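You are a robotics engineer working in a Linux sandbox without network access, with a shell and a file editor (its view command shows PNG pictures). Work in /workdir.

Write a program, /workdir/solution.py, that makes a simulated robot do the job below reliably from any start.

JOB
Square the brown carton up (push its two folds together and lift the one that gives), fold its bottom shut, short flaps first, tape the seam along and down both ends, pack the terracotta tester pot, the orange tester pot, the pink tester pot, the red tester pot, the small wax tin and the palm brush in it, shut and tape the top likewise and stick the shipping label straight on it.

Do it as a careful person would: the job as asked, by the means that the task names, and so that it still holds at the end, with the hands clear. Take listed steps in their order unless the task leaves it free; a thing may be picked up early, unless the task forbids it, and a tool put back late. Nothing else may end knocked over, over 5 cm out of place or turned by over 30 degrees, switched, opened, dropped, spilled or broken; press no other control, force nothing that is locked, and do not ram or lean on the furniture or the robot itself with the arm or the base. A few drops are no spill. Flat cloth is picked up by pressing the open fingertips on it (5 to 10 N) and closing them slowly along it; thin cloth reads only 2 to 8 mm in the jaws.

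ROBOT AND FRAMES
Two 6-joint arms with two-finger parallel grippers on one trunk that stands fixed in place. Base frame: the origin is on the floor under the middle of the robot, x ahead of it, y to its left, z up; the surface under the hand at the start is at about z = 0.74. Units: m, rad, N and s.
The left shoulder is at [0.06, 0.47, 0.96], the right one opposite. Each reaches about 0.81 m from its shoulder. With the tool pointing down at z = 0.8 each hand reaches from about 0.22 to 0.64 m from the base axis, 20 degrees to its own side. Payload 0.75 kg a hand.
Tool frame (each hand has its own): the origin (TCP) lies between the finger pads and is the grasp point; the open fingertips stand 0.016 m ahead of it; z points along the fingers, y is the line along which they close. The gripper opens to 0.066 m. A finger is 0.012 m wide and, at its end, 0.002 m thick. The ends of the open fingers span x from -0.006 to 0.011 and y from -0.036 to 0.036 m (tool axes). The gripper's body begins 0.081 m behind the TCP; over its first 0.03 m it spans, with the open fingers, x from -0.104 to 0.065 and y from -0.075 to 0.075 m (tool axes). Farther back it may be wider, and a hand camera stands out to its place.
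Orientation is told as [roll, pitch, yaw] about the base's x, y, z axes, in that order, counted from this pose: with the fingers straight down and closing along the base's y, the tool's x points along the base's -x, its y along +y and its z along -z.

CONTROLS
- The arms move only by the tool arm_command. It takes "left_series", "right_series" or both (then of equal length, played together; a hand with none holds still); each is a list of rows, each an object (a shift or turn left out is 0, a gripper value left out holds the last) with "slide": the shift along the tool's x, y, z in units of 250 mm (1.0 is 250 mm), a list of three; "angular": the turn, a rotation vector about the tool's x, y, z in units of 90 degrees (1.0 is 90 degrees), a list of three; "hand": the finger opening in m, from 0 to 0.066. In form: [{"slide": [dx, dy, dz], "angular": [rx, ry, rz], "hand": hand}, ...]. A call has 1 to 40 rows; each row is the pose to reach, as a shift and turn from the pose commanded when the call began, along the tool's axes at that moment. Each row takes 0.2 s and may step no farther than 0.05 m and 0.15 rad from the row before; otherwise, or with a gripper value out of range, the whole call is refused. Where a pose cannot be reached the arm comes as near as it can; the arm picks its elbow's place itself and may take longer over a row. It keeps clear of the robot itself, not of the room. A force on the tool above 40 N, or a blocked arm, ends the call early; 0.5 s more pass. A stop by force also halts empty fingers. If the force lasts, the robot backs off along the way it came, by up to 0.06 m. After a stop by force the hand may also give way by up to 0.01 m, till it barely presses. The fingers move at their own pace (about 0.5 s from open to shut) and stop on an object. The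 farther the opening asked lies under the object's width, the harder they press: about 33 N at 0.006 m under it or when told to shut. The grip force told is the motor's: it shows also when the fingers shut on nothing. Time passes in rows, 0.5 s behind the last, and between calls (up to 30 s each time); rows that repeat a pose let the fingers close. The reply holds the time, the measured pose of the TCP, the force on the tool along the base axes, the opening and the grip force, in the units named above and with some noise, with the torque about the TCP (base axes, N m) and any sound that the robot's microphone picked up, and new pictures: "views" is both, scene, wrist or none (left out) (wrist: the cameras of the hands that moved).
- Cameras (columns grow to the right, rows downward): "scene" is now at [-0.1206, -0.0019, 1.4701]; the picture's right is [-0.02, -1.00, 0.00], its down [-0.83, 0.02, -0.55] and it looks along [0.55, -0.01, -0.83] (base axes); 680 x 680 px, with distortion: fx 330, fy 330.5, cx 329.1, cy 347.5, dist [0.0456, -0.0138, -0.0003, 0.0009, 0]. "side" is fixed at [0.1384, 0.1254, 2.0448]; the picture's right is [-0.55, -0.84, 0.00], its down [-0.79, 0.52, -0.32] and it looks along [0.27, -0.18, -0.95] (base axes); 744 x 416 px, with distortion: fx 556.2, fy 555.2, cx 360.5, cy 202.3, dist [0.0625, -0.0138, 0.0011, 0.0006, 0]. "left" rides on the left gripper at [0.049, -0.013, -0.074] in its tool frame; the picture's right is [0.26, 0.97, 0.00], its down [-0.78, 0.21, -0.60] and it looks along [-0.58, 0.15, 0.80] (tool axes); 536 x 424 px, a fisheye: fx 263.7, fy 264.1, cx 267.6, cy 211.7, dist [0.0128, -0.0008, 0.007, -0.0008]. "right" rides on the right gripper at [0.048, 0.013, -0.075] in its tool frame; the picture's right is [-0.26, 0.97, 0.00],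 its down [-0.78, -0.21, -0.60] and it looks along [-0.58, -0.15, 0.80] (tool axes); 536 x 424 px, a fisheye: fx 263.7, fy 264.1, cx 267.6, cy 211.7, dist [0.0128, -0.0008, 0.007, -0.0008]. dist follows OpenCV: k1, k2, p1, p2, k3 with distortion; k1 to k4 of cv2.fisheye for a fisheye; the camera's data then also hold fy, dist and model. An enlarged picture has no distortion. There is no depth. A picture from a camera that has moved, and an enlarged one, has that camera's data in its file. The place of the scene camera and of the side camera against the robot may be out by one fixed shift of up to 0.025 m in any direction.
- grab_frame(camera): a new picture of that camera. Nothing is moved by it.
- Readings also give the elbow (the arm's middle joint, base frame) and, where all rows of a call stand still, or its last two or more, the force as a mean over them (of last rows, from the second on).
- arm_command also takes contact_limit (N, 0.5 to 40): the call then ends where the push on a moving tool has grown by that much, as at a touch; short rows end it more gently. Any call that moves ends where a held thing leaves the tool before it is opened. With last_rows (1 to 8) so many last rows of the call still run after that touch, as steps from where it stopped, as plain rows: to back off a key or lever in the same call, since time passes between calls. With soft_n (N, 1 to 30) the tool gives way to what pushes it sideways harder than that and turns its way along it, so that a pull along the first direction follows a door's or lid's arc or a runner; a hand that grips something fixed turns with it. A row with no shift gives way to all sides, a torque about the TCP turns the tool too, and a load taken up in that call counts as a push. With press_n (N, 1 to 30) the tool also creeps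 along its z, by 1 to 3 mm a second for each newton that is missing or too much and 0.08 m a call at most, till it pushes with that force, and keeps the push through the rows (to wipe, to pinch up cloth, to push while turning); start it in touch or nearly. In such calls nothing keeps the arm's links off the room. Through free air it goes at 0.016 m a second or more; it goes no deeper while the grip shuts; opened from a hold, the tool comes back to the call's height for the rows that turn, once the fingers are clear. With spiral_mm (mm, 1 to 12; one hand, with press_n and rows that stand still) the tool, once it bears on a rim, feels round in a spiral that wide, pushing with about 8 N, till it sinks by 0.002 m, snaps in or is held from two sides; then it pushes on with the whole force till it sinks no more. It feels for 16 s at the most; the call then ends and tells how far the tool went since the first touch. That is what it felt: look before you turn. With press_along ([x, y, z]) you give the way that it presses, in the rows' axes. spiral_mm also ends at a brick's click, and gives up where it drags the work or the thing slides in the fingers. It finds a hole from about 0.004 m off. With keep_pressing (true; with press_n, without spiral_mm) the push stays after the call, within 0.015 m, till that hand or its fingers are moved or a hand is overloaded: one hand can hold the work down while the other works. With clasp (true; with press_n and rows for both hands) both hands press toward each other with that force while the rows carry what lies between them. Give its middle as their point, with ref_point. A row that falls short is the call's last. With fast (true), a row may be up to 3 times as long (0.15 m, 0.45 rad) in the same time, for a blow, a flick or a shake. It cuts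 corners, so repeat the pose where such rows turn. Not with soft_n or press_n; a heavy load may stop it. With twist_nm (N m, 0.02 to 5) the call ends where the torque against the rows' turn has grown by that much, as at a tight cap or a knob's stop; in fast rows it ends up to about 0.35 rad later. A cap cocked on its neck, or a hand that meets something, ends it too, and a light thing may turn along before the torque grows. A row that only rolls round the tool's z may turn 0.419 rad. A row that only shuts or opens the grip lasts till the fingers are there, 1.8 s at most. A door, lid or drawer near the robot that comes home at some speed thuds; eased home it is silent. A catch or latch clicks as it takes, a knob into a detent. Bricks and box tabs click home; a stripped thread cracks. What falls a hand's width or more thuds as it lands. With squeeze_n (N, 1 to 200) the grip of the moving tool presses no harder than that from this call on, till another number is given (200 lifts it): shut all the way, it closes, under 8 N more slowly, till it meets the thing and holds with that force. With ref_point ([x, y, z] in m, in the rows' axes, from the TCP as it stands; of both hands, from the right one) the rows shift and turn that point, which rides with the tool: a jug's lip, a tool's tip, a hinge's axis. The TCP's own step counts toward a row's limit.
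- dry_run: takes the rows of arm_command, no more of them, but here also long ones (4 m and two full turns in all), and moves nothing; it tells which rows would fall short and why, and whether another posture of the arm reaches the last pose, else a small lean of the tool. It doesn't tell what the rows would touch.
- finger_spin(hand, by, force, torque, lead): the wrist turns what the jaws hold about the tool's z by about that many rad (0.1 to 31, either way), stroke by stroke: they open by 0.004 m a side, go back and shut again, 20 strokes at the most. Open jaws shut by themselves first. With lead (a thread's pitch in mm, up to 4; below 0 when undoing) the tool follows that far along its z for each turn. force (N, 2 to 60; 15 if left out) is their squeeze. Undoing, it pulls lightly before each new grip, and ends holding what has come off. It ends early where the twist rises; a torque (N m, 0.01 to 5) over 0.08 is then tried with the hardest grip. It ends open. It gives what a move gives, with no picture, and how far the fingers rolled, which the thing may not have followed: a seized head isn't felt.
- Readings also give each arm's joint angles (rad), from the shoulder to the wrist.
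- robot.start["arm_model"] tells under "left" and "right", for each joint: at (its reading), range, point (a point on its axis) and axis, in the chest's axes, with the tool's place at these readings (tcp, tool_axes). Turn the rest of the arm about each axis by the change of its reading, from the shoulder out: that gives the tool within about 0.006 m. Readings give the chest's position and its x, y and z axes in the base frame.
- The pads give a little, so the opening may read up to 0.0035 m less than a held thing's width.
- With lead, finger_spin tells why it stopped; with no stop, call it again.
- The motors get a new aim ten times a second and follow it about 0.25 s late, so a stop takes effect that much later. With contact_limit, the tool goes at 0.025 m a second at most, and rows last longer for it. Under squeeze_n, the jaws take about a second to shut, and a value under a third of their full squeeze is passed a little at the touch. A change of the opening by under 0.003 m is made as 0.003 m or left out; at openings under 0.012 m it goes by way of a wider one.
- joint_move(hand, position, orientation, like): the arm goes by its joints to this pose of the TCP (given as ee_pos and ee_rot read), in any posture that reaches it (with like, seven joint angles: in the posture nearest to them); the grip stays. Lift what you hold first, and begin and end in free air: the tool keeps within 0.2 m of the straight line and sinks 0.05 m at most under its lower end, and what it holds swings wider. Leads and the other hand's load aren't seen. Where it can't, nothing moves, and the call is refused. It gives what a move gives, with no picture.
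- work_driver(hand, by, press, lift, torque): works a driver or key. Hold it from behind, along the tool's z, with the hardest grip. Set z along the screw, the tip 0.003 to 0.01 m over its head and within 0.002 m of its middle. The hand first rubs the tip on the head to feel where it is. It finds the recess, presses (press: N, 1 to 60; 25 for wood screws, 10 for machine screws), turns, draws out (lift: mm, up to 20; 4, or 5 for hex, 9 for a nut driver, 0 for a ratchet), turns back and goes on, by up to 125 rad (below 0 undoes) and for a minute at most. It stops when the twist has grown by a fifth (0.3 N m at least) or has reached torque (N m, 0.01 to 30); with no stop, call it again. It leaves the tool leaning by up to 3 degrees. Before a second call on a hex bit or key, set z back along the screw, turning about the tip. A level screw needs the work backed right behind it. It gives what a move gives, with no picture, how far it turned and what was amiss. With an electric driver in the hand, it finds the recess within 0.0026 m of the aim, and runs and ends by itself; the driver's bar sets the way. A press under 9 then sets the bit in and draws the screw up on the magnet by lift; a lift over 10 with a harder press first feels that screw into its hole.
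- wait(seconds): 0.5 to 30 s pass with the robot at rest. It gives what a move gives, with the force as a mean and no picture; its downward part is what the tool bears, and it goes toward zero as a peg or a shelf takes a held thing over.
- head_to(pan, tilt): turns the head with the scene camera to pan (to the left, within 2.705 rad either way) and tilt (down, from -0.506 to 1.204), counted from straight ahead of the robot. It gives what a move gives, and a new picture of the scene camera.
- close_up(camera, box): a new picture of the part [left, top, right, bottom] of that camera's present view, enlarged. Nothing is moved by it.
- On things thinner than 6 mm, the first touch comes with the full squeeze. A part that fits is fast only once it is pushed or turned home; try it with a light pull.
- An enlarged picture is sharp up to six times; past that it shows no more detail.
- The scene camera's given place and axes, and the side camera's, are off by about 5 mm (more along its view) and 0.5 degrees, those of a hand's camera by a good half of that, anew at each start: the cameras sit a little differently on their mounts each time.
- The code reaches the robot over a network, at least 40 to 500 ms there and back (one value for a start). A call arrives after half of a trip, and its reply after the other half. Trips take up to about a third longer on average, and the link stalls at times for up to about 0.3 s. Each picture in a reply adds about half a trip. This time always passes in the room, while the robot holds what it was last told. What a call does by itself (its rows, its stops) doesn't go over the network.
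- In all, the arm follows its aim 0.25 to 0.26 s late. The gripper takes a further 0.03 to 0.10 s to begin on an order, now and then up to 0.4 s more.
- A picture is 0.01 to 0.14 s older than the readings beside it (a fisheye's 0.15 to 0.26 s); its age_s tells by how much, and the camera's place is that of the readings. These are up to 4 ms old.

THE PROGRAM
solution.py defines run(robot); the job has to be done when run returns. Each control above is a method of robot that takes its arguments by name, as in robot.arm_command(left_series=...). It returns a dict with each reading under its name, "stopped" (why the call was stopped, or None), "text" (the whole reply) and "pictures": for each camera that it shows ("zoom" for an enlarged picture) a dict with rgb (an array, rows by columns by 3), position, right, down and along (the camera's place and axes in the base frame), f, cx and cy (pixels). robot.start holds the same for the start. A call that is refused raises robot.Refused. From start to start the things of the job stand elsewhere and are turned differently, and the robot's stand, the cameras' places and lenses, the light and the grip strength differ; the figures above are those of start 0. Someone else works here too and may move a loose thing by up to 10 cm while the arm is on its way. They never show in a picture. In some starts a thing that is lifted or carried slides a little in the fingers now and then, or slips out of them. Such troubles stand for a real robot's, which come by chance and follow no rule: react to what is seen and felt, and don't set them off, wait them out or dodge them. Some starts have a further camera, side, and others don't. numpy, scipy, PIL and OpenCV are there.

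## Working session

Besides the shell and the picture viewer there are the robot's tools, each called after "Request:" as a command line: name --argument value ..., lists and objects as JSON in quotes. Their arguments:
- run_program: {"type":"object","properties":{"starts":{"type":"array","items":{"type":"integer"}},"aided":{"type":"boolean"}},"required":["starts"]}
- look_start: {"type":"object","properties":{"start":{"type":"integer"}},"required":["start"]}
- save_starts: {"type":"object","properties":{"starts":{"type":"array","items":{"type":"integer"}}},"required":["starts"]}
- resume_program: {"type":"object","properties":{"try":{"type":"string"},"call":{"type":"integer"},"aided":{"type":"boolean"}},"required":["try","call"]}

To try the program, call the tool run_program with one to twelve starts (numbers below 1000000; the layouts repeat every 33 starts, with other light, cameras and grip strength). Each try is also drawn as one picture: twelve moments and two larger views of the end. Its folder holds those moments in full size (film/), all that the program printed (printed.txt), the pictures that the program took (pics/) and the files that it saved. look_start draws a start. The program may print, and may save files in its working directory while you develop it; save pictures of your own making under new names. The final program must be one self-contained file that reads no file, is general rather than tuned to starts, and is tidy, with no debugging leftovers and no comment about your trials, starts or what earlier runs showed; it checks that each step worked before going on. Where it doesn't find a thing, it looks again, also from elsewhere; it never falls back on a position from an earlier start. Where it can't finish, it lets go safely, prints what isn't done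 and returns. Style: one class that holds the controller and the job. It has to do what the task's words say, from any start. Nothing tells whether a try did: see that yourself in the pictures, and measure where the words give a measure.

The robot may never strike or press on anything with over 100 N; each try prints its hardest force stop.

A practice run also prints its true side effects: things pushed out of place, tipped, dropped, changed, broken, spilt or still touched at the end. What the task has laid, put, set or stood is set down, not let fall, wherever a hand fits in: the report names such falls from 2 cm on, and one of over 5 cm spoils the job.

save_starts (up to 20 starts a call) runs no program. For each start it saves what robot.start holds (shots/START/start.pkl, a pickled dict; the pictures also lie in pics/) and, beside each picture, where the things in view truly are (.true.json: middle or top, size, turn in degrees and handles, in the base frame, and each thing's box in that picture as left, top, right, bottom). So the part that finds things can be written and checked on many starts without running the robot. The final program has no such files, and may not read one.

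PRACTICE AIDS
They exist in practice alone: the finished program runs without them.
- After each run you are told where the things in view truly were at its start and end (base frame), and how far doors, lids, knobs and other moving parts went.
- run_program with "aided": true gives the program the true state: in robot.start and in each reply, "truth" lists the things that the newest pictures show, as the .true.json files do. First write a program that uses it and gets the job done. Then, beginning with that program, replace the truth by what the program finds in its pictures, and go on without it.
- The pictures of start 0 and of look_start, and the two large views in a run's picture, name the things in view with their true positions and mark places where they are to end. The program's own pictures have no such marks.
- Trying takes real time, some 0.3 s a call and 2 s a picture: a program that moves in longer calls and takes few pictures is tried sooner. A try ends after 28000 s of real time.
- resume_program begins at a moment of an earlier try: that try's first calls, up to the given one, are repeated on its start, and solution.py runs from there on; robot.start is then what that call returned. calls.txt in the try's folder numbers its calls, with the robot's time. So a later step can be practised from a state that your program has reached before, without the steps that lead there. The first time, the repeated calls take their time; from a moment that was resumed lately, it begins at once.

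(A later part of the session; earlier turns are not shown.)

```bash
cd /workdir; cat src/25_fit.py src/30_ctrl.py
```

```text
# ---------------------------------------------------------------------- fitting models to pictures
# A model is a list of convex parts (points, colour); later parts cover earlier ones.

def cylinder(radius, low, high, middle=(0.0, 0.0)):
    return np.array([(middle[0] + radius * cos(a), middle[1] + radius * sin(a), z) for a in range(0, 360, 15) for z in (low, high)])


def cuboid(*spans):
    return np.array(list(itertools.product(*spans)))


def placed(parts, p, R):
    return [(p + points @ R.T, colour) for points, colour in parts]


def flat_parts(place):
    half, rim = (LENGTH + WIDTH) / 2, HEIGHT / 2 + FLAP
    layers = [cuboid((-half, -0.03), (-rim, rim), (0, 2 * CARD)), cuboid((-0.03, half), (-rim, rim), (CARD, FLAT_TOP))]
    return placed([(points, "card") for points in layers], level_of(place, TABLE), turn(Z, place[2]))


def carton_parts(skew, upper, lower):
    """Walls that lean by skew, and the flaps (near, right, far, left) at both ends, turned inward by their angles."""
    corners = [vec(along * (LENGTH / 2 + CARD) + across * WIDTH / 2 * sin(skew), across * (WIDTH / 2 * cos(skew) + CARD), 0)
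               for along, across in ((-1, -1), (1, -1), (1, 1), (-1, 1))]
    parts = []
    for a, b, *angles in zip(corners, corners[1:] + corners[:1], upper, lower):
        way = unit(b - a)
        inward = np.cross(Z, way)
        parts.append(np.array([corner + up * HEIGHT / 2 * Z for corner in (a, b) for up in (-1, 1)]))
        for up, angle in zip((1, -1), angles):
            out, under = up * Z * cos(angle) + inward * sin(angle), inward * cos(angle) - up * Z * sin(angle)
            parts.append(np.array([corner + up * HEIGHT / 2 * Z + CARD / 2 * (inward + side * under) + reach * out
                                   for corner in (a + 0.005 * way, b - 0.005 * way) for reach in (0, FLAP) for side in (-1, 1)]))
    return [(points, "card") for points in parts]


def thing_parts(name, place, floor=TABLE):
    return [(level_of(place, floor) + cylinder(*shape), colour) for *shape, colour in THINGS[name].rings]


def gun_parts(roller, G):
    return placed([(cylinder(ROLLER, -0.026, 0.026), "any"), (cylinder(ROLLER, 0.026, 0.026), "black"),
                   (cuboid((-0.294, -0.169), (0.0245, 0.0445), (-0.016, 0.016)), "red"),
                   (cylinder(0.054, -0.024, 0.024, GUN_ROLL), "tape"), (cylinder(0.038, 0.024, 0.024, GUN_ROLL), "red")], roller, G)


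def label_parts(middle, yaw):
    return placed([(cuboid(*(np.outer(LABEL, (-0.5, 0.5))), (0,)), "paper")], middle, turn(Z, yaw))


def feeder_parts(place):
    middle = level_of(place, LABEL_LEVEL)
    return placed([(cuboid(*FEEDER), "dark")], middle, turn(Z, place[2])) + label_parts(middle, place[2])


def gun_pose(place):
    """The roller's middle and the axes of the gun that lies with the middle of its grip and its heading as given."""
    G = turn(Z, place[2])
    return level_of(place, GUN_LEVEL) - G @ (GUN_GRIP * (1, 1, 0)), G


def arm_parts(hand, q, opening):
    """The hand and the links of an arm, a little larger than they are."""
    p, R, joints, _ = arm_chain(hand, q)
    parts = [cuboid(*(np.array(part) + (-0.006, 0.006))) for part in HAND_PARTS + HAND_STRUTS]
    parts += [np.r_[cuboid((-0.005, 0.014), side * (opening / 2 + vec(-0.004, 0.008)), (0.021,)),
                    cuboid((-0.033, 0.033), side * (opening / 2 + vec(-0.004, 0.032)), (-0.05, -0.085))] for side in (-1, 1)]
    ball = cuboid(*[(-0.042, 0.042)] * 3)
    links = [(np.r_[a + ball, b + ball], "any") for a, b in zip(joints[1:3], joints[2:4])]
    return placed([(points, "any") for points in parts], p, R) + links


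def top_view(view, middle, size, step, hidden=()):
    """What a camera in the view's place would see straight down: where each colour shows, a half where that is unknown."""
    grid = level_grid(middle[0] - size / 2, middle[0] + size / 2, middle[1] - size / 2, middle[1] + size / 2, middle[2], step)
    corner = (view["p"] - grid[0, 0]) / step
    top = {"p": view["p"], "R": np.stack([Y, X, -Z], axis=1), "f": corner[2], "cx": corner[1], "cy": corner[0], "grid": grid, "step": step}
    tone = (sample(smooth(view), project(view, grid)) + 1) / view["table"]
    known = top["known"] = np.isfinite(tone[..., 0]) & ((grid - view["p"]) @ view["R"][:, 2] > 0)
    for mask in painted(top, hidden).values():
        known &= mask == 0
    tone = np.nan_to_num(tone, nan=1.0)
    total = tone.sum(axis=-1)
    light, warm, green = total / 3, (tone[..., 0] - tone[..., 2]) / total, (1.5 * tone[..., 1]) / total - 0.5
    bare = light[known & (np.abs(warm) < 0.05) & (light > 0.5) & (light < 1.5)]
    top["tones"] = np.stack([light / (np.percentile(bare, 70) if len(bare) > known.size / 20 else 1.0), warm, green], axis=-1)
    top["seen"] = {colour: np.where(known, cv2.inRange(top["tones"], *np.array(ranges, float).T) / 255, 0.5).astype(np.float32)
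                   for colour, ranges in COLOURS.items()}
    return top


def painted(top, parts):
    """For each colour of a model, the mask of where it shows in a top view."""
    colours = sorted({colour for _, colour in parts})
    labels = np.zeros(top["known"].shape, np.uint8)
    for points, colour in parts:
        below = np.c_[points[:, :2], np.minimum(points[:, 2], top["p"][2] - 0.01)]
        outline = cv2.convexHull(np.clip(16 * project(top, below), -3e5, 3e5).astype(np.int32))
        cv2.fillConvexPoly(labels, outline, colours.index(colour) + 1, shift=4)
    return {colour: (labels == k + 1).astype(np.float32) for k, colour in enumerate(colours)}


def widened(top, mask):
    return cv2.dilate(mask, np.ones((2 * int(0.012 / top["step"]) + 1,) * 2))


def weighted(top, parts, known=1.0):
    """For each telling colour of a model, weights that set where it should show against a band round that."""
    masks = painted(top, parts)
    telling, weights = 1 - masks.pop("any", 0), {}
    area = max(sum(np.sum(mask * known) for mask in masks.values()), sum(mask.sum() for mask in masks.values()) / 3, 1)
    for colour, mask in masks.items():
        inside, band = known * mask, known * (telling * widened(top, mask) - mask)
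        weights[colour] = (inside - band * inside.sum() / (band.sum() + 1)) / area
    return weights


def agreement(top, parts):
    """How well the visible part of a model agrees with a top view: 1 at best, 0 where nothing stands out."""
    return sum(np.sum(top["seen"][colour] * weight) for colour, weight in weighted(top, parts, top["known"]).items())


def search(top, model, guesses, on_table=False):
    """Shifts each guess (x and y first) to where it agrees best with a top view; gives the best score and its guess."""
    def spread(colour, weight):
        return cv2.filter2D(top["seen"][colour], -1, weight, anchor=anchor[::-1].tolist(), borderType=cv2.BORDER_REPLICATE)

    found = []
    for guess in guesses:
        anchor = np.round((guess[:2] - top["grid"][0, 0, :2]) / top["step"]).astype(int)
        score = sum(spread(*entry) for entry in weighted(top, model(guess)).items())
        if on_table:
            shape = sum(painted(top, model(guess)).values())
            band = widened(top, shape) - shape
            score *= np.minimum(spread("table", band / band.sum()) / 0.6, 1)
        found.append((score.max(), np.r_[top["grid"].reshape(-1, 3)[score.argmax(), :2], guess[2:]]))
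    return max(found, key=lambda entry: entry[0])


def fit(tops, model, guess, spread, blurs=(8, 6, 4, 4, 3, 2, 2)):
    """Refines a model's parameters on top views, from coarse to fine; spread is how far each may be off."""
    colours = sorted({colour for _, colour in model(guess)} & set(COLOURS))

    def flatten(pictures, blur):
        return np.concatenate([cv2.GaussianBlur(cv2.resize(picture[colour] * top["known"], None, fx=1 / blur, fy=1 / blur,
                                                           interpolation=cv2.INTER_AREA), (0, 0), 0.8).ravel()
                               for top, picture in zip(tops, pictures) for colour in colours])

    def drawn(x, blur):
        parts = model(guess + x * spread)
        return flatten([painted(top, parts) for top in tops], blur)

    x, spread = np.zeros(len(guess)), np.array(spread)
    for blur in blurs:
        slopes = np.array([drawn(x + d, blur) - drawn(x - d, blur) for d in 0.1 * np.eye(len(x))]) / 0.2
        miss = drawn(x, blur) - flatten([top["seen"] for top in tops], blur)
        x -= np.linalg.solve(slopes @ slopes.T + np.eye(len(x)), slopes @ miss + x)
    return guess + x * spread, np.mean([agreement(top, model(guess + x * spread)) for top in tops])


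def find_flat(view, hidden):
    """The flat carton's middle and the heading from its low fold to its raised one; None if it isn't in view."""
    middle = vec(0.5, -0.2, TABLE + 0.01)
    score, place = search(top_view(view, middle, 1.2, 0.005, hidden), flat_parts, [vec(*middle[:2], yaw) for yaw in range(-180, 0, 5)])
    place, quality = fit([top_view(view, level_of(place, middle[2]), 0.52, 0.0013, hidden)], flat_parts, place, (0.02, 0.02, 8))
    axes, along, across = turn(Z, place[2]), np.arange(-0.05, 0.0501, 0.001), np.r_[-0.12:-0.06:0.005, 0.06:0.12:0.005]
    strips = level_of(place, TABLE + FLAT_TOP) + along[:, None, None] * axes[:, 0] + across[None, :, None] * axes[:, 1]
    light = np.nan_to_num(sample(smooth(view), project(view, strips))).sum(axis=-1).mean(axis=1)
    slots = cv2.blur(light[None], (25, 1))[0] - cv2.blur(light[None], (5, 1))[0]
    place[2] += 180 * (slots[along > 0.02].max() > slots[along < -0.02].max())
    return place if quality > 0.6 else None

class CartonJob:
    """The controller of the two arms and the steps of the job."""

    def __init__(self, robot):
        self.robot = robot
        self.now = robot.start
        self.errors = dict.fromkeys(CAMERAS, Errors(np.zeros(6), np.zeros(6), np.zeros(3)))
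        self.aim = {hand: self.pose(hand) for hand in HANDS}
        self.sent = dict(self.aim)
        self.q = {hand: self.joints(hand) for hand in HANDS}
        self.way = {hand: np.zeros(6) for hand in HANDS}
        self.push = {hand: np.zeros(3) for hand in HANDS}
        self.trim = {hand: np.zeros(3) for hand in HANDS}
        self.contact = dict.fromkeys(HANDS, TIP)
        self.heard, self.tables, self.lens = [], {}, None
        self.things, self.packed, self.box, self.carried = {}, [], [], None
        self.flat = self.gun = self.label = self.in_hand = self.rim = self.axis = None

    # ------------------------------------------------------------------ moving

    def call(self, name, **arguments):
        reply = getattr(self.robot, name)(**arguments)
        if "left_ee_pos" in reply:
            self.now = reply
        for line in reply["text"].splitlines():
            self.heard += line[7:].split(", ") if line.startswith("heard: ") else []
        return reply

    def take_hold(self):
        """Commands each hand to where it is, so that the commanded pose is known."""
        for hand in HANDS:
            self.start_afresh(hand)
            self.set_joints(hand)

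    def start_afresh(self, hand):
        self.aim[hand], self.sent[hand] = self.pose(hand), self.read_pose(hand)
        self.q[hand] = self.joints(hand) + self.errors[hand].joints
        self.way[hand], self.push[hand], self.trim[hand] = np.zeros(6), np.zeros(3), np.zeros(3)

    def joints(self, hand):
        return np.delete(self.now[hand + "_joint angles"], 2) * JOINT_SIGN[hand]

    def read_pose(self, hand):
        angles = self.now[hand + "_ee_rot"]
        return vec(*self.now[hand + "_ee_pos"]), Rotation.from_euler("xyz", angles).as_matrix() @ TOOL_DOWN

    def pose(self, hand):
        """Where the TCP truly is."""
        return corrected(hand, self.joints(hand), self.errors[hand], *self.read_pose(hand))

    def pose_at(self, hand, q):
        p, R = arm_chain(hand, q)[:2]
        return p + self.errors[hand].base, R

    def postures(self, hand, p, R):
        return postures(hand, p - self.errors[hand].base, R)

    def opening(self, hand):
        return self.now[hand + "_opening"]

    def held_back(self, hand):
        """How far the tool's working point rests from where it was sent."""
        (p, R), (aim_p, aim_R) = self.pose(hand), self.aim[hand]
        return p - aim_p + (R - aim_R) @ self.contact[hand]

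    def rows_for(self, paths, speed, spin):
        """Cuts the hands' waypoints (place, axes, opening, push; None keeps) into rows that are played together."""
        rows = {hand: [] for hand in paths}
        at = {hand: (*self.aim[hand], None, self.push[hand]) for hand in paths}
        for points in zip(*paths.values()):
            legs, count = {}, 1
            for hand, point in zip(paths, points):
                p, R, opening, push = (*point, None, None)[:4]
                p = at[hand][0] if p is None else np.asarray(p, float)
                R = at[hand][1] if R is None else R
                push = at[hand][3] if push is None else push + np.zeros(3)
                legs[hand] = (p - at[hand][0], rotvec(at[hand][1].T @ R), opening, push - at[hand][3])
                count = max(count, np.linalg.norm(legs[hand][0]) / min(0.2 * speed, 0.034),
                            np.linalg.norm(legs[hand][1]) / min(0.2 * spin, 0.105), np.linalg.norm(legs[hand][3]) / 2)
            count = int(np.ceil(count - 1e-6))
            for hand, (shift, twist, opening, more) in legs.items():
                p, R, _, push = at[hand]
                rows[hand] += [(p + t * shift, R @ Rotation.from_rotvec(t * twist).as_matrix(), opening, push + t * more)
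                               for t in np.linspace(0, 1, count + 1)[1:]]
                at[hand] = rows[hand][-1]
        return rows

    def led_rows(self, hand, rows):
        """The rows, each with the pose to command so that the lagging joints arrive there, the joints' way and their angles."""
        q, way, led = self.q[hand], self.way[hand], []
        for p, R, opening, push, *given in rows:
            nxt = given[0] if given else eased_joints(hand, p + self.trim[hand] - self.errors[hand].base, R, q)
            if joint_margin(nxt) < min(0.01, joint_margin(q)):
                raise RuntimeError(f"the {hand} hand can't reach {np.round(p, 3)}")
            way, q = np.clip(way + (nxt - q) / 0.002, -1, 1), nxt
            ask = q - self.errors[hand].joints - joint_lag(hand, q, way, -push, self.contact[hand])
            led.append(Row(arm_chain(hand, ask)[:2], (p, R), opening, push, way, q))
        return led

    def short_rows(self, led):
        """Splits the rows that step farther than the robot allows."""
        short = {hand: [] for hand in led}
        for rows in zip(*led.values()):
            froms = [short[hand][-1].sent if short[hand] else self.sent[hand] for hand in led]
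            count = int(max(steps_between(start, row.sent, 0.048, 0.145) for start, row in zip(froms, rows))) + 1
            for hand, start, row in zip(led, froms, rows):
                short[hand] += [row._replace(sent=between(start, row.sent, t)) for t in np.linspace(0, 1, count + 1)[1:]]
        return short

    def play(self, rows, **options):
        """Sends the rows; raises where the robot stops short."""
        led = self.short_rows({hand: self.led_rows(hand, rows[hand]) for hand in rows})
        while any(led.values()):
            count = min([40] + [k for hand in led for k, row in enumerate(led[hand][:40])
                                if np.linalg.norm(rotvec(self.sent[hand][1].T @ row.sent[1])) > 2.8])
            series = {}
            for hand in led:
                p, R = self.sent[hand]
                series[hand + "_series"] = [
                    {"slide": (R.T @ (row.sent[0] - p) / 0.25).tolist(), "angular": (rotvec(R.T @ row.sent[1]) / (np.pi / 2)).tolist(),
                     **({} if row.opening is None else {"hand": float(row.opening)})} for row in led[hand][:count]]
            reply = self.call("arm_command", **series, **options)
            for hand in led:
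                self.sent[hand], self.aim[hand], _, self.push[hand], self.way[hand], self.q[hand] = led[hand][:count][-1]
                del led[hand][:count]
            short = [hand for hand in led if f"{hand} hand out of reach" in reply["text"]
                     and steps_between(self.pose(hand), self.aim[hand], 0.015, 0.08) > 1]
            if reply["stopped"] or short:
                for hand in short or HANDS:
                    self.start_afresh(hand)
                raise RuntimeError(reply["stopped"] or f"the {short[0]} hand fell short")

    def follow(self, paths, speed=0.15, spin=0.5, rest=0, **options):
        rows = self.rows_for(paths, speed, spin)
        self.play({hand: series + series[-1:] * rest for hand, series in rows.items()}, **options)

    def make_up(self, hand):
        """From now on commands a hand farther by as much as it rests short."""
        self.trim[hand] = np.clip(self.trim[hand] - np.clip(self.held_back(hand), -0.01, 0.01), -0.02, 0.02)
        self.follow({hand: [(None, None)]}, rest=1)

    def feel(self, hand, way):
        """Commands a pushing hand on, or back, to where the surface turns out to be."""
        trim = self.trim[hand]
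        for _ in range(3):
            step = trim + way * np.clip(self.held_back(hand) @ way, -0.015, 0.015) - self.trim[hand]
            if np.linalg.norm(step) < 0.002:
                break
            self.trim[hand] = self.trim[hand] + step
            self.follow({hand: [(None, None)]}, rest=1)

    def ease(self, hand):
        self.trim[hand] = np.zeros(3)

    def move(self, hand, p=None, R=None, opening=None, push=None, **options):
        self.follow({hand: [(p, R, opening, push)]}, **options)

    def shift(self, hand, by, **options):
        self.move(hand, self.aim[hand][0] + by, **options)

    def grip(self, hand, opening, **options):
        self.move(hand, opening=opening, rest=2, **options)

    def posture_for(self, hand, path):
        """The joint angles at a path's first waypoint from which the arm follows it best, and how well."""
        rated = [(min(path_margin(hand, q, path), 0.3) - 0.01 * np.abs(q - self.q[hand]).sum(), q)
                 for q in self.postures(hand, *path[0][:2])]
        return max(rated, key=lambda entry: entry[0], default=(-1.0, None))

    def best_of(self, hand, paths):
        return max(paths, key=lambda path: self.posture_for(hand, path)[0])

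    def swing(self, paths, opening=None, speed=0.2, arch=0.0):
        """Takes hands through free air to the first waypoints of their paths, evenly in their joints."""
        for hand, path in paths.items():
            start, end = self.q[hand], self.posture_for(hand, path)[1]
            if joint_margin(end) < 0.01:
                raise RuntimeError(f"the {hand} hand can't reach {np.round(path[0][0], 3)}")
            steps = []
            for t in np.linspace(0, 1, int(np.abs(end - start).max() / 0.08) + 2)[1:]:
                q = start + t * (end - start)
                p, R = self.pose_at(hand, q)
                sunk = self.aim[hand][0][2] + t * (path[0][0][2] - self.aim[hand][0][2]) + arch * sin(180 * t) - p[2]
                for raised in self.postures(hand, p + max(sunk, 0) * Z, R)[:1]:
                    q[:3] = raised[:3] if joint_margin(np.r_[raised[:3], q[3:]]) > 0.01 else q[:3]
                steps.append(q)
            self.lead_joints(hand, steps, opening, speed)
            self.set_joints(hand)

    def lead_joints(self, hand, steps, opening=None, speed=0.2, spin=0.6):
        """Leads an arm through joint angles; the forearm doesn't roll while the wrist passes its straight posture."""
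        self.ease(hand)
        steps = np.array([self.q[hand], *steps])
        bend = steps[:, 4] - self.errors[hand].joints[4]
        if bend[0] * bend[-1] < 0:
            straight = np.abs(bend) < 0.2
            straight[[0, -1]] = False
            roll = np.interp(0, *(column[np.argsort(bend)] for column in (bend, steps[:, 3])))
            steps[straight, 5] += steps[straight, 3] - roll
            steps[straight, 3] = roll
        rows = []
        for start, end in zip(steps, steps[1:]):
            count = max(steps_between(arm_chain(hand, start), arm_chain(hand, end), min(0.2 * speed, 0.034), min(0.2 * spin, 0.105)),
                        np.abs(end - start).max() / 0.2)
            rows += [(*self.pose_at(hand, q), opening, self.push[hand], q) for q in np.linspace(start, end, int(count) + 2)[1:]]
        self.play({hand: rows})

    def set_joints(self, hand):
        """Ends the drift that rows gather, by a joint move to the pose that is commanded already."""
        p, R = self.sent[hand]
        try:
            self.call("joint_move", hand=hand, position=p.tolist(),
                      like=np.insert((self.q[hand] - self.errors[hand].joints) * JOINT_SIGN[hand], 2, 0).tolist(),
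                      orientation=Rotation.from_matrix(R @ TOOL_DOWN).as_euler("xyz").tolist())
        except self.robot.Refused:
            self.q[hand] = min(self.postures(hand, *self.aim[hand]), key=lambda q: np.abs(q - self.joints(hand)).sum(), default=self.q[hand])

    def approach(self, paths, opening=None, **options):
        """Swings to the paths' first waypoints and follows the others."""
        self.swing(paths, opening)
        self.follow({hand: path[1:] for hand, path in paths.items()}, **options)
```

```bash
cd /workdir; cat src/40_look.py src/45_carry.py
```

```text
    # ------------------------------------------------------------------ looking

    def view_of(self, camera, picture):
        view = dict(picture, camera=camera, q=self.joints(camera) if camera in HANDS else None, table=self.tables.get(camera))
        return set_place(view, self.errors)

    def look(self, camera):
        return self.view_of(camera, self.call("grab_frame", camera=camera)["pictures"][camera])

    def look_close(self, point, size):
        """An enlarged scene picture, about size wide at the point."""
        lens = set_place(self.lens, self.errors)
        middle, half = project(lens, point), lens["f"] * size / 2 / ((point - lens["p"]) @ lens["R"][:, 2])
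        box = np.clip(np.r_[middle - half, middle + half], 0, lens["rgb"].shape[0]).astype(int)
        return self.view_of("scene", self.call("close_up", camera="scene", box=box.tolist())["pictures"]["zoom"])

    def turn_head(self, pan, tilt):
        self.lens = self.view_of("scene", self.call("head_to", pan=pan, tilt=tilt)["pictures"]["scene"])
        self.lens["table"] = self.tables.setdefault("scene", table_colour(self.lens))
        return self.lens

    def park(self, *hands):
        self.swing({hand: [PARKED[hand]] for hand in hands or HANDS}, OPEN)

    def survey_poses(self, hand, middle, count):
        """Poses, as unlike each other as can be, from which the hand's camera sees the flat carton."""
        found = []
        for toward, tilt, roll in itertools.product(range(0, 360, 20), (5, 20, 35, 50), range(0, 360, 20)):
            sight = slant(heading(toward), tilt)
            R = frame(sight, heading(roll)) @ turn(Y, 22)
            p = middle - 0.36 * sight - R @ HAND_CAMERA
            wrist = p - WRIST_TO_TCP * R[:, 2]
            q = (postures(hand, p, R) + [None])[0]
            if p[2] > 0.88 and 0.25 < p[0] < 0.56 and 0.18 < wrist[0] < 0.56 and joint_margin(q) > 0.25 and q[4] > 0.37:
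                if abs(q[3]) < 1.3 and abs(q[5]) < 2.2 and abs(wrist[1] + SHOULDER[hand][1]) > 0.3:
                    found.append((q * [2, 2, 2, 1, 1.5, 0.7], (p, R)))
        spots = np.array([spot for spot, _ in found])
        chosen = [int(np.linalg.norm(spots - spots.mean(axis=0), axis=1).argmin())]
        while len(chosen) < count:
            chosen.append(int(np.linalg.norm(spots[:, None] - spots[chosen], axis=2).min(axis=1).argmax()))
        return [found[k][1] for k in sorted(chosen, key=lambda k: spots[k][5])]

    def survey(self):
        """Finds the flat carton and calibrates the arms and the cameras on it."""
        self.park()
        for pan, tilt in ((HEAD_PAN, HEAD_TILT), (0.2, 1.0), (-0.6, 0.9)):
            self.flat = find_flat(self.turn_head(pan, tilt), self.arms())
            if self.flat is not None:
                break
        else:
            raise RuntimeError("the flat carton is not to be seen")
        if pan != HEAD_PAN:
            self.turn_head(HEAD_PAN, HEAD_TILT)
        views = [self.find_flat()]
        place = self.flat
        for hand in HANDS:
            for goal in self.survey_poses(hand, level_of(place, TABLE), 6):
                self.swing({hand: [goal]})
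                views.append(self.look(hand))
            self.tables[hand] = np.median([table_colour(view) for view in views[-6:]], axis=0)
            self.park(hand)
        self.find_flat()
        if np.abs((self.flat - place) * (1, 1, 0.003)).max() > 0.003:
            raise RuntimeError("the flat carton was moved while it was measured")
        self.flat, errors = calibrate([dict(view, table=table_colour(view)) for view in views], place)
        for hand in HANDS:
            self.q[hand] = self.q[hand] + errors[hand].joints - self.errors[hand].joints
        self.errors = errors
        self.aim = {hand: self.pose_at(hand, self.q[hand]) for hand in HANDS}

    # ------------------------------------------------------------------ finding things

    def arms(self):
        return [part for hand in HANDS for part in arm_parts(hand, self.joints(hand) + self.errors[hand].joints, self.opening(hand))]

    def hiding(self):
        """What hides parts of the table."""
        return self.arms() + self.box

    def find_flat(self):
        for size in (0.62, 1.3):
            view = self.look_close(level_of(self.flat, TABLE), size)
            place = find_flat(view, self.arms())
            if place is not None:
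                self.flat = place
                return view
        raise RuntimeError("the flat carton is not to be seen")

    def table_views(self, z):
        """Top views, at a level, of the table's left and right parts."""
        return [top_view(self.look_close(middle, 0.8), middle, 0.7, 0.002, self.hiding()) for middle in (vec(0.5, 0.08, z), vec(0.5, -0.5, z))]

    def seek(self, tops, model, others, spread, size, least=0.45):
        """Looks closely at the likeliest places of a model on the table, and strikes them off, till it fits at one. Gives the fit and its view."""
        def likeliest(top):
            return search(top, model, [np.r_[top["grid"].mean(axis=(0, 1))[:2], other] for other in others], True)

        for _ in range(4):
            score, guess = max(map(likeliest, tops), key=lambda entry: entry[0])
            middle = level_of(guess, tops[0]["grid"][0, 0, 2])
            close = top_view(self.look_close(middle, max(1.2 * size, 0.3)), middle, size, size / 300, self.hiding())
            found, quality = fit([close], model, guess, spread)
            for top in tops:
                struck = sum(painted(top, model(guess)).values()) > 0
                for seen in top["seen"].values():
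                    seen[struck] = 0
            if min(score + 0.1, quality) > least:
                return found, close
        return None, None

    def find_gun(self):
        found = self.seek(self.table_views(GUN_LEVEL), lambda x: gun_parts(*gun_pose(x)), range(-180, 180, 10), (0.01, 0.01, 6), 0.42)[0]
        if found is None:
            raise RuntimeError("the tape gun is not to be seen")
        self.gun = found

    def find_label(self):
        found = self.seek(self.table_views(LABEL_LEVEL), feeder_parts, range(-80, 91, 10), (0.01, 0.01, 6), 0.26, 0.6)[0]
        if found is None:
            raise RuntimeError("the label is not to be seen")
        self.label = found

    def find_things(self):
        """Finds the things that are still to be packed; one that the box hides is taken to be where it was last seen."""
        tops = self.table_views(TABLE + 0.04)
        missing = [name for name in THINGS if name not in self.packed]
        for name in list(missing):
            name = name if name not in PAINTS else next(name for name in missing if name in PAINTS)
            place, top = self.seek(tops, lambda x: thing_parts(name, x), [()], (0.01, 0.01), 0.14)
            if place is None:
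                continue
            if name in PAINTS:
                paint = np.median(top["tones"][painted(top, thing_parts(name, place)[-1:])["paint"] > 0], axis=0)
                name = min(set(missing) & set(PAINTS), key=lambda name: np.linalg.norm(paint[1:] - PAINTS[name]))
            missing.remove(name)
            self.things[name] = level_of(place, TABLE)
        for name in missing:
            if name not in self.things:
                raise RuntimeError(f"the {name} is not to be seen")

    def confirm(self, hand, name, model, guess, level, size):
        """Fits a model anew to the picture of a hand that is over it."""
        top = top_view(self.look(hand), level_of(guess, level), size, size / 330)
        place, quality = fit([top], model, guess, (0.01, 0.01, 4)[:len(guess)], (12, 8, 6, 4, 3, 2))
        self.quality = quality
        if quality < 0.35 or np.linalg.norm((place - guess)[:2]) > 0.015:
            raise RuntimeError(f"the {name} is not where it was")
        return place

    def find_box(self, upper, lower=None, lying=False):
        """Fits the box, with its flaps about at the given angles, or shut below. Gives its skew and its upper flaps' angles."""
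        height = WIDTH / 2 + CARD if lying else HEIGHT / 2 + (FLAP if lower == 0 else 0.001)

        def model(x):
            parts = carton_parts(x[3], x[4:], [90 if lower is None else lower] * 4)
            level = height * cos(x[3]) if lying else height
            return placed(parts, level_of(x, TABLE + level), turn(Z, x[2]) @ turn(X, 90 * lying))

        middle = level_of(self.rim, TABLE + 1.4 * height)
        hidden, guess = self.arms() + gun_parts(*gun_pose(self.gun)), np.r_[middle[:2], bearing(self.axis), 0, upper]
        for size in (0.5, 0.8):
            view = self.look_close(middle, size)
            if size > 0.5:
                turns = [guess + yaw * np.eye(8)[2] for yaw in range(-48, 49, 6)]
                guess = search(top_view(view, middle, size, 0.004, hidden), model, turns)[1]
            x, quality = fit([top_view(view, level_of(guess, middle[2]), 0.5, 0.0012, hidden)], model, guess,
                             [0.02, 0.02, 10, 15 if lying else 3] + [1 if angle == 90 else 8 for angle in upper],
                             (16, 12, 8, 8, 6, 4, 4, 3, 2, 2))
            self.quality = quality
            if quality > 0.7:
                self.rim, self.axis = level_of(x, TABLE + height + (not lying) * HEIGHT / 2), heading(x[2])
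                self.box = model(x)
                return x[3], x[4:]
        raise RuntimeError("the carton isn't as it should be")

    # ------------------------------------------------------------------ moving the things

    def fixtures(self, flaps=FLAP):
        """The label's feeder, the tape gun as it lies and the box with its flaps up, as blocks."""
        (roller, G), ahead = gun_pose(self.gun), heading(self.label[2])
        found = [block(self.label + 0.014 * ahead, LABEL_LEVEL, 0, (0.072, 0.06), ahead), block(roller + G @ GUN_ROLL, 0.797, 0.054),
                 block(roller + G @ vec(-0.23, 0.0345, 0), 0.785, 0, (0.065, 0.011), G[:, 0]),
                 block(roller + G @ vec(-0.03, 0.015, 0), 0.795, 0.02, (0.03, 0), G @ heading(-27))]
        return found + ([] if self.rim is None else [block(self.rim, self.rim[2] + flaps, CARD, (LENGTH / 2, WIDTH / 2), self.axis)])

    def standing(self, name):
        return block(self.things[name], TABLE + THINGS[name].height, THINGS[name].width / 2)

    @staticmethod
    def holding(name, foot, R, up=0.0, opening=None):
        """A waypoint that has the pads at the grip of a thing which stands on a point."""
        return foot + (THINGS[name].grip[1] + up) * Z - R @ PAD, R, opening

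    @staticmethod
    def gape(name):
        return min(OPEN, THINGS[name].width + 0.015)

    def grasp(self, hand, name, foot, tilt, rise):
        """The best axes of the tool, at a tilt, with which a hand can come down on a thing and lift it; None if there are none."""
        rated, others = [], self.fixtures() + [self.standing(other) for other in self.things if other != name]
        for aside in range(-180, 180, 6):
            R = leaning(bearing(foot - SHOULDER[hand]) + aside, tilt)
            path = [self.holding(name, foot, R, up) for up in (rise, 0)]
            reach = min((path_margin(hand, q, path) for q in postures(hand, *path[0][:2])[:1]), default=-1.0)
            points = hand_points(*path[1][:2], self.gape(name))
            room = clearance(points, others + [PLATFORM]) if reach > 0.03 else 0.0
            if room > 0.003:
                rated.append((min(room, 0.02) / 0.02 + min(reach, 0.2) / 0.4 - abs(aside) / 400, R))
        return max(rated, key=lambda entry: entry[0], default=(0, None))[1]

    def pick(self, hand, name, R, rise):
        """Takes a thing by its grip, once the hand's camera has seen it there."""
        thing = THINGS[name]
        self.approach({hand: [self.holding(name, self.things[name], R, up) for up in (max(rise, 0.09), 0.06)]}, self.gape(name))
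        self.make_up(hand)
        foot = level_of(self.confirm(hand, name, lambda x: thing_parts(name, x), self.things[name][:2], TABLE + thing.height / 2, 0.2), TABLE)
        self.follow({hand: [self.holding(name, foot, R, 0.035)]}, speed=0.08)
        self.make_up(hand)
        self.follow({hand: [self.holding(name, foot, R)]}, speed=0.06)
        self.grip(hand, 0.0, squeeze_n=22)
        if abs(self.opening(hand) - thing.grip[0]) > 0.008:
            raise RuntimeError(f"the fingers missed the {name}")
        self.carried = (hand, name, foot, R)
        self.ease(hand)
        self.follow({hand: [self.holding(name, foot, R, 0.02)]}, speed=0.05)
        self.follow({hand: [self.holding(name, foot, R, rise)]}, speed=0.12)

    def put(self, hand, name, foot, R, rise):
        self.swing({hand: [self.holding(name, foot, R, up) for up in (rise, 0)]}, speed=0.15)
        self.make_up(hand)
        self.follow({hand: [self.holding(name, foot, R, 0.03)]}, speed=0.08)
        self.make_up(hand)
        self.follow({hand: [self.holding(name, foot, R, 0.002)]}, speed=0.04)
        if self.opening(hand) < 0.02:
            raise RuntimeError(f"the {name} was lost")
        self.grip(hand, THINGS[name].width + 0.009, squeeze_n=200)
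        self.carried = None
        self.follow({hand: [self.holding(name, foot, R, rise)]}, speed=0.1)
        self.ease(hand)

    def free_spots(self, name, zones):
        """Places on the bare table, clear of zones, where a thing can stand."""
        others = self.fixtures() + [self.standing(other) for other in self.things if other != name]
        leftmost = max([self.label[1] + 0.03] + [place[1] for place in self.things.values()])
        for top in self.table_views(TABLE):
            bare = cv2.blur(top["seen"]["table"], (33, 33))[::10, ::10] > 0.9
            for spot in top["grid"][::10, ::10][bare]:
                if 0.285 < spot[0] < 0.62 and spot[1] < leftmost and clearance(spot[None], zones) > 0 and clearance(spot[None], others) > 0.05:
                    yield spot

    def shift_thing(self, name, spots):
        """Sets a thing on the first of the spots that a hand can take it to."""
        ways = [(hand, tilt, self.grasp(hand, name, self.things[name], tilt, 0.09)) for hand in HANDS for tilt in (15, 30, 38, 46)]
        for spot, (hand, tilt, taking) in itertools.product(spots, ways):
            putting = None if taking is None else self.grasp(hand, name, spot, tilt, 0.09)
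            if putting is not None:
                self.pick(hand, name, taking, 0.09)
                self.put(hand, name, spot, putting, 0.09)
                self.things[name] = spot
                return self.park(hand)
        raise RuntimeError(f"no hand can move the {name} aside")
```

```bash
cd /workdir; cat src/50_square.py src/55_flaps.py
```

```text
    # ------------------------------------------------------------------ squaring the carton up

    def tip_of(self, hand):
        p, R = self.pose(hand)
        return p + R @ TIP

    def flat_way(self, place):
        """The ground that the flat carton sweeps on its way to a place, with that where the box is worked on, as blocks."""
        way = [self.flat + t * vec(*(place - self.flat)[:2], wrap(place[2] - self.flat[2])) for t in np.linspace(0.15, 1, 7)]
        return [block(at, 1.0, 0, ((LENGTH + WIDTH) / 2, HEIGHT / 2 + FLAP), heading(at[2])) for at in way]

    def rate_place(self, place):
        """What speaks against squaring the carton at a place, and the things that are in the way of it."""
        left, right, corner = fold_holds(place)
        paths = {"left": [left(-0.012, 0.1), left(-0.012, 0), left(SHOVE, 0.01, 50)],
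                 "right": [right(0.392, 0.1), right(0.39, 0), corner(55, 0), corner(95, 0, slid=SHOVE), corner(133, 0, slid=SHOVE, tilt=0)]}
        pinch = [wall_hold(1, level_of(place + 0.03 * heading(place[2]), TABLE + WIDTH / 2), heading(place[2]), 0, 0.02)]
        reach = min(max([-1] + [path_margin(hand, q, path) for q in postures(hand, *path[0][:2])])
                    for hand, path in [*paths.items(), ("right", pinch)])
        if reach < 0.05:
            return np.inf, []
        hands = np.concatenate([hand_points(*path[1][:2], 0.04) for path in paths.values()])
        way = self.flat_way(place)
        outlines = np.concatenate([outline(ground) for ground in way])
        room = min(clearance(np.r_[hands, outlines], self.fixtures()), max(outline(way[0])[:, 0].max(), 0.6) + 0.01 - outlines[:, 0].max())
        names = [name for name, foot in self.things.items() if clearance(hands, [self.standing(name)]) < 0.008
                 or clearance(foot[None], way + WORK_GROUND) < THINGS[name].width / 2 + 0.025]
        return len(names) + abs(place[2] + 72) / 15 + 5 * max(0.2 - reach, 0) + 400 * max(0.01 - room, 0) + 20 * max(0.35 - left(0, 0)[0][0], 0), names

    def make_room(self):
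        """Chooses where to square the carton, takes the things out of the way and drags it there."""
        self.find_flat()
        self.find_things()
        places = [vec(*(vec(x, y, 0) + (LENGTH + WIDTH) / 2 * heading(yaw))[:2], yaw)
                  for x in np.arange(0.32, 0.41, 0.02) for y in np.arange(-0.1, 0.07, 0.015) for yaw in (-64, -72, -80)]
        place = min(places, key=lambda place: self.rate_place(place)[0] + np.linalg.norm((place - self.flat)[:2]))
        zones = [(*ground[:3], 0.055, 1.0) for ground in self.flat_way(place) + WORK_GROUND]
        zones += [block(place - 0.22 * heading(place[2]), 1.0, 0.08), block(place + 0.22 * heading(place[2]), 1.0, 0.11),
                  block(self.gun - 0.04 * heading(self.gun[2]), 1.0, 0.11)]
        for name in sorted(self.rate_place(place)[1], key=lambda name: self.things[name][1]):
            spots = self.free_spots(name, zones)
            self.shift_thing(name, sorted(spots, key=lambda spot: np.linalg.norm(spot - self.things[name])))
        self.move_flat(place)

    def move_flat(self, place):
        """Drags and turns the flat carton by turns, so that it keeps to the straight way."""
        start, angle = self.flat, wrap(place[2] - self.flat[2])
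        for _ in range(16):
            self.find_flat()
            left = wrap(place[2] - self.flat[2])
            behind = np.clip((abs(left) - 16) / max(abs(angle), 1), 0, 1)
            shift = level_of(place + behind * (start - place) - self.flat, 0)
            if np.linalg.norm(shift) > (0.03 if abs(left) > 3 else 0.008):
                self.drag_flat(shift)
            elif abs(left) > 3:
                self.turn_flat(np.clip(left, -16, 16))
            else:
                return
            self.park("right")
        raise RuntimeError("the flat carton didn't follow the hand")

    def drag_flat(self, shift):
        """The right fingertips press on the flat carton's middle and slide it."""
        def right(t, up, push=None):
            return tipped(level_of(self.flat, TABLE + FLAT_TOP + up) + t * shift, TOOL_DOWN, 0.01, push)

        self.approach({"right": [right(0, 0.1), right(0, 0.01)]}, 0.01)
        self.follow({"right": [right(0, 0, -6 * Z), right(0, 0, 2.5 * unit(shift) - 6 * Z), right(1, 0), right(1, 0),
                               right(1, 0, -6 * Z), right(1, 0.01, 0), right(1, 0.06)]}, speed=0.05)

    def turn_flat(self, angle):
        """The right fingertips push the flat carton's edge near one end, so that it turns about a point near the other."""
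        def pushes(end, tilt):
            side, axes = -end * np.sign(angle), turn(Z, self.flat[2])
            pivot = level_of(self.flat, TABLE) - end * 0.09 * axes[:, 0]
            return [reaching("right", pivot + turn(Z, t * angle) @ axes @ vec(end * 0.23, side * (HEIGHT / 2 + FLAP + gap), up), tilt, 0.0)
                    for t, gap, up in ((0, 0.022, 0.1), (0, 0.02, 0.002), (0, 0.004, 0.002), (0.5, 0.004, 0.002),
                                       (1, 0.004, 0.002), (1, 0.015, 0.003), (1, 0.018, 0.06))]

        def rating(path):
            points = np.concatenate([hand_points(*waypoint[:2], 0.0) for waypoint in path[1:5]])
            room = clearance(points, [PLATFORM] + self.fixtures() + [self.standing(name) for name in self.things])
            return min(self.posture_for("right", path)[0], 5 * room, 0.63 - path[1][0][0], 0.1)

        path = max((pushes(end, tilt) for tilt in (5, 20, 35) for end in (1, -1)), key=rating)
        self.approach({"right": path[:2]}, 0.0, speed=0.1)
        self.follow({"right": path[2:]}, speed=0.05)

    def open_carton(self, poke):
        """Pushes the folds together, lifts the raised one, and bends the walls past square so that they stay."""
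        def on_top(angle, push, up=0.0):
            return corner(angle, 0, -0.003 - up, SHOVE, push=-push * Z, tilt=-3)

        left, right, corner = fold_holds(self.flat)
        self.swing({"left": [left(-0.012, 0.1), left(-0.01, 0), left(SHOVE, 0, 50)],
                    "right": [right(0.392, 0.1), right(0.38, 0), right(0.33, 0.16), right(0.22, 0.12)]}, 0.03)
        self.follow({"left": [left(-0.012, 0.02), left(-0.01, 0.003)], "right": [right(0.39, 0.02), right(0.388, 0.004)]}, speed=0.08)
        self.follow({"left": [left(-0.01, 0.001, push=-3 * Z)], "right": [right(0.388, 0.001, push=-3 * Z)]}, speed=0.03)
        floor = self.tip_of("left")[2] - TABLE
        level = self.tip_of("right")[2] - TABLE - abs(self.pose("right")[1][2, 1]) * 0.015 + poke
        corner = fold_holds(self.flat, level)[2]
        self.follow({"left": [left(-0.01, floor, push=0), left(-0.004, floor)],
                     "right": [right(0.388, level, push=0), right(0.381, level)]}, speed=0.03)
        self.follow({"left": [left(0.004, floor)], "right": [corner(2, 0.042)]}, speed=0.04)
        self.follow({"right": [corner(9, 0.042), corner(16, 0.03), corner(24, 0.018), corner(35, 0.008), corner(45, 0.006)]}, speed=0.04)
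        if (self.tip_of("right") - self.tip_of("left")) @ heading(self.flat[2]) > 0.353:
            self.follow({"right": [corner(angle, -0.004) for angle in (35, 20, 2)] + [right(0.395, level), right(0.395, 0.1)]}, speed=0.04)
            raise RuntimeError("the folds didn't give")
        self.follow({"left": [left(slid - 0.002, floor + rise, tilt) for slid, rise, tilt in
                              ((0.004, 0, 20), (0, 0.009, 22), (0.03, 0.009, 30), (0.06, 0.009, 38), (0.09, 0.009, 46), (SHOVE, 0.009, 50))],
                     "right": [corner(angle, 0.004, down, slid) for angle, down, slid in
                               ((55, 0.002, 0), (56, 0.002, 0), (66, 0.004, 0.03), (76, 0.006, 0.06), (86, 0.006, 0.09), (95, 0.006, SHOVE))]},
                    speed=0.05)
        self.follow({"right": [corner(100, 0.004, 0.006, SHOVE, push=-6 * Z), on_top(100, 7)]})
        self.follow({"left": [left(SHOVE - 0.04, 0.02, 50), left(SHOVE - 0.06, 0.08, 45), left(SHOVE - 0.16, 0.2, 20)]})
        self.follow({"right": [on_top(110, 6), on_top(120, 4), on_top(127, 3), on_top(133, 2.5)]}, speed=0.05)
        self.call("wait", seconds=30)
        self.follow({"right": [on_top(125, 0), on_top(115, 0), on_top(105, 0, 0.004), on_top(100, 0, 0.06)]}, speed=0.05)
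        self.rim, self.axis = level_of(self.flat + 0.03 * heading(self.flat[2]), TABLE), heading(self.flat[2])
        self.park()

    # ------------------------------------------------------------------ turning the carton

    def lay_down(self, to_centre, to_axis):
        """Clasps the box between level fingertips, off its middle so that its weight helps, and lays it on its far side."""
        def clasp(side, at, axis, angle, gap=0.0, push=CLASP, tilt=88):
            R = turn(axis, angle) @ leaning(bearing(-side * axis), tilt)
            spot = at + turn(axis, angle) @ (0.008 * Z - 0.057 * np.cross(Z, axis))
            return tipped(spot + side * axis * (LENGTH / 2 + CARD + gap), R, 0.024, -side * axis * push)

        def midway(t):
            at = centre + t * (to_centre - centre)
            return vec(at[0], at[1], TABLE + 0.18), unit(self.axis + t * (to_axis - self.axis)), -75 * t

        centre = self.on_box(0, 0, -HEIGHT / 2)
        stages = [(0.15, [(centre + 0.1 * Z, self.axis, 0, 0.04, 0, 70), (centre, self.axis, 0, 0.02, 0)]),
                  (0.04, [(centre, self.axis, 0, 0, 0), (centre, self.axis, 0)]),
                  (0.08, [*(midway(t) for t in np.linspace(0, 1, 7)), (to_centre + 0.03 * Z, to_axis, -75)]),
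                  (0.04, [(to_centre, to_axis, -85)]),
                  (0.04, [(to_centre, to_axis, -90, 0, 0), (to_centre, to_axis, -90, 0.025, 0)]),
                  (0.15, [(to_centre + 0.1 * Z, to_axis, -90, 0.04, 0)])]
        paths = {hand: [clasp(side, *step) for _, stage in stages for step in stage] for hand, side in zip(HANDS, (-1, 1))}
        self.swing(paths, 0.024)
        for speed, stage in stages:
            self.follow({hand: [path.pop(0) for _ in stage] for hand, path in paths.items()}, speed=speed, spin=0.4)

    def stand_up(self, centre, along, to_centre, to_along):
        """Pinches the upper wall of the lying carton from its near end and stands it with that end up."""
        def midway(t):
            at = centre + t * (to_centre - centre)
            return vec(at[0], at[1], TABLE + 0.17), unit(along + t * (to_along - along)), -90 * t

        def stages(lean):
            return [(0.15, [(centre + 0.1 * Z, along, 0, 0.115, 0.04, lean), (centre, along, 0, 0.11, 0.04, lean)]),
                    (0.08, [(centre, along, 0, 0.04, 0.04, lean / 2), (centre, along)]),
                    (0.1, [*(midway(t) for t in np.linspace(0, 1, 7)), (to_centre + 0.015 * Z, to_along, -90)]),
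                    (0.03, [(to_centre, to_along, -90)]),
                    (0.1, [(to_centre, to_along, -90, 0.05, 0.03, 15), (to_centre, to_along, -90, 0.11, 0.03, 28)])]

        path = self.best_of("right", [[wall_hold(roll, *step) for _, stage in stages(lean) for step in stage]
                                      for lean in (0, -10, -20) for roll in (1, -1)])
        self.swing({"right": path}, 0.04)
        for number, (speed, stage) in enumerate(stages(0)):
            self.follow({"right": [path.pop(0) for _ in stage]}, speed=speed)
            if number in (1, 3):
                self.grip("right", 0.0 if number == 1 else 0.03)

    # ------------------------------------------------------------------ folding the flaps

    def on_box(self, along, across, up):
        """A point from the middle of the box's rim: toward its right end, toward its far side and upward."""
        return self.rim + along * self.axis + across * np.cross(Z, self.axis) + up * Z

    def on_flap(self, outward, angle, radius, aside=0.0):
        """A point on the outer face of the flap that is hinged toward outward, and the push that folds it."""
        long = abs(outward @ self.axis) < 0.5
        hinge = self.rim + (LONG_HINGE * outward if long else SHORT_HINGE * outward - 0.004 * Z)
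        inward = slant(-outward, 90 - angle)
        moment = (1.4 if long else 1.0) * np.interp(angle, (0, 15, 90), (0, 0.17, 0.23))
        return hinge + radius * slant(-outward, 180 - angle) - CARD / 2 * inward + aside, moment / radius * inward

    def fold_short_flaps(self):
        """Both hands fold a flap each; the right hand's open fingers end holding both down."""
        aside = 0.02 * np.cross(Z, self.axis)

        def left(angle, up=0.0):
            point, push = self.on_flap(-self.axis, angle, 0.068 - max(angle, 0) / 6000, aside)
            return reaching("left", point + (up + 0.003 * sin(angle)) * Z, 72 - max(angle, 0) * 0.09, 0.04, push)

        def right(angle, up=0.0):
            point, push = self.on_flap(self.axis, angle, 0.075, aside)
            R = turn(self.axis, -max(angle, 0) / 14) @ frame(slant(self.axis, max(angle, 0) / 16), -self.axis)
            return tipped(point + OPEN / 2 * R[:, 1] + up * Z, R, OPEN, push)

        self.approach({"left": [left(-20, 0.05), left(-8)], "right": [right(-8, 0.04), right(-8)]})
        self.follow({"left": [left(angle) for angle in (0, 15, 30, 45, 60, 75, 90, 96, 96)],
                     "right": [right(angle) for angle in (0, 15, 30, 45, 58, 68, 76, 85, 96)]}, speed=0.05)
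        self.follow({"left": [reaching("left", self.on_box(-0.11, 0.01, 0.025), 63, push=0),
                              reaching("left", self.on_box(-0.17, -0.02, 0.06), 80, 0.03)],
                     "right": [(None, None, None, -5.5 * Z)] * 2})

    def fold_long_flaps(self):
        """The left hand turns the near flap by its corner, the right hand pushes the far one and then both shut."""
        across, upright = np.cross(Z, self.axis), leaning(bearing(self.axis), 0)

        def left(angle, back=0.0, opening=None, push=None):
            R = turn(self.axis, -angle) @ leaning(bearing(self.axis), 80)
            point = self.on_flap(-across, angle, 0.064, -0.086 * self.axis)[0] + CARD / 2 * R[:, 1]
            return tipped(point - back * R[:, 2], R, opening, push)

        def right(angle, up=0.0):
            point, push = self.on_flap(across, angle, np.interp(angle, (0, 60, 90), (0.073, 0.066, 0.05)), -0.01 * self.axis)
            return tipped(point - OPEN / 2 * across + up * Z, upright, OPEN, push)

        self.follow({"left": [left(0, 0.05, 0.03), left(0)]}, speed=0.1)
        self.grip("left", 0.0)
        self.follow({"left": [left(angle, push=-3 * Z) for angle in (15, 30)]}, speed=0.05)
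        self.follow({"left": [left(angle, push=-3 * Z) for angle in (45, 55)]}, speed=0.05)
        self.follow({"right": [(self.aim["right"][0] + 0.02 * Z + 0.008 * across, None, 0.05, 0),
                               tipped(self.on_box(0.02, 0.04, 0.1), leaning(bearing(self.axis) + 90, 0))],
                     "left": [left(60), left(65)]})
        self.follow({"right": [right(-8, 0.03), right(-8)]})
        for angles in ((0, 15, 30), (45, 60, 68)):
            steps = [right(angle) for angle in angles]
            self.follow({"right": steps, "left": [left(65, push=-3 * Z - step[3] * [1, 1, 0] * 0.7) for step in steps]}, speed=0.05)
        self.follow({"left": [left(65, 0, 0.012, 0), left(65, 0.004), left(65, 0.06)]}, speed=0.08)
        self.follow({"right": [tipped(self.on_box(-0.01, 0, 0.002), upright, OPEN, -12 * Z)]}, speed=0.04)
```

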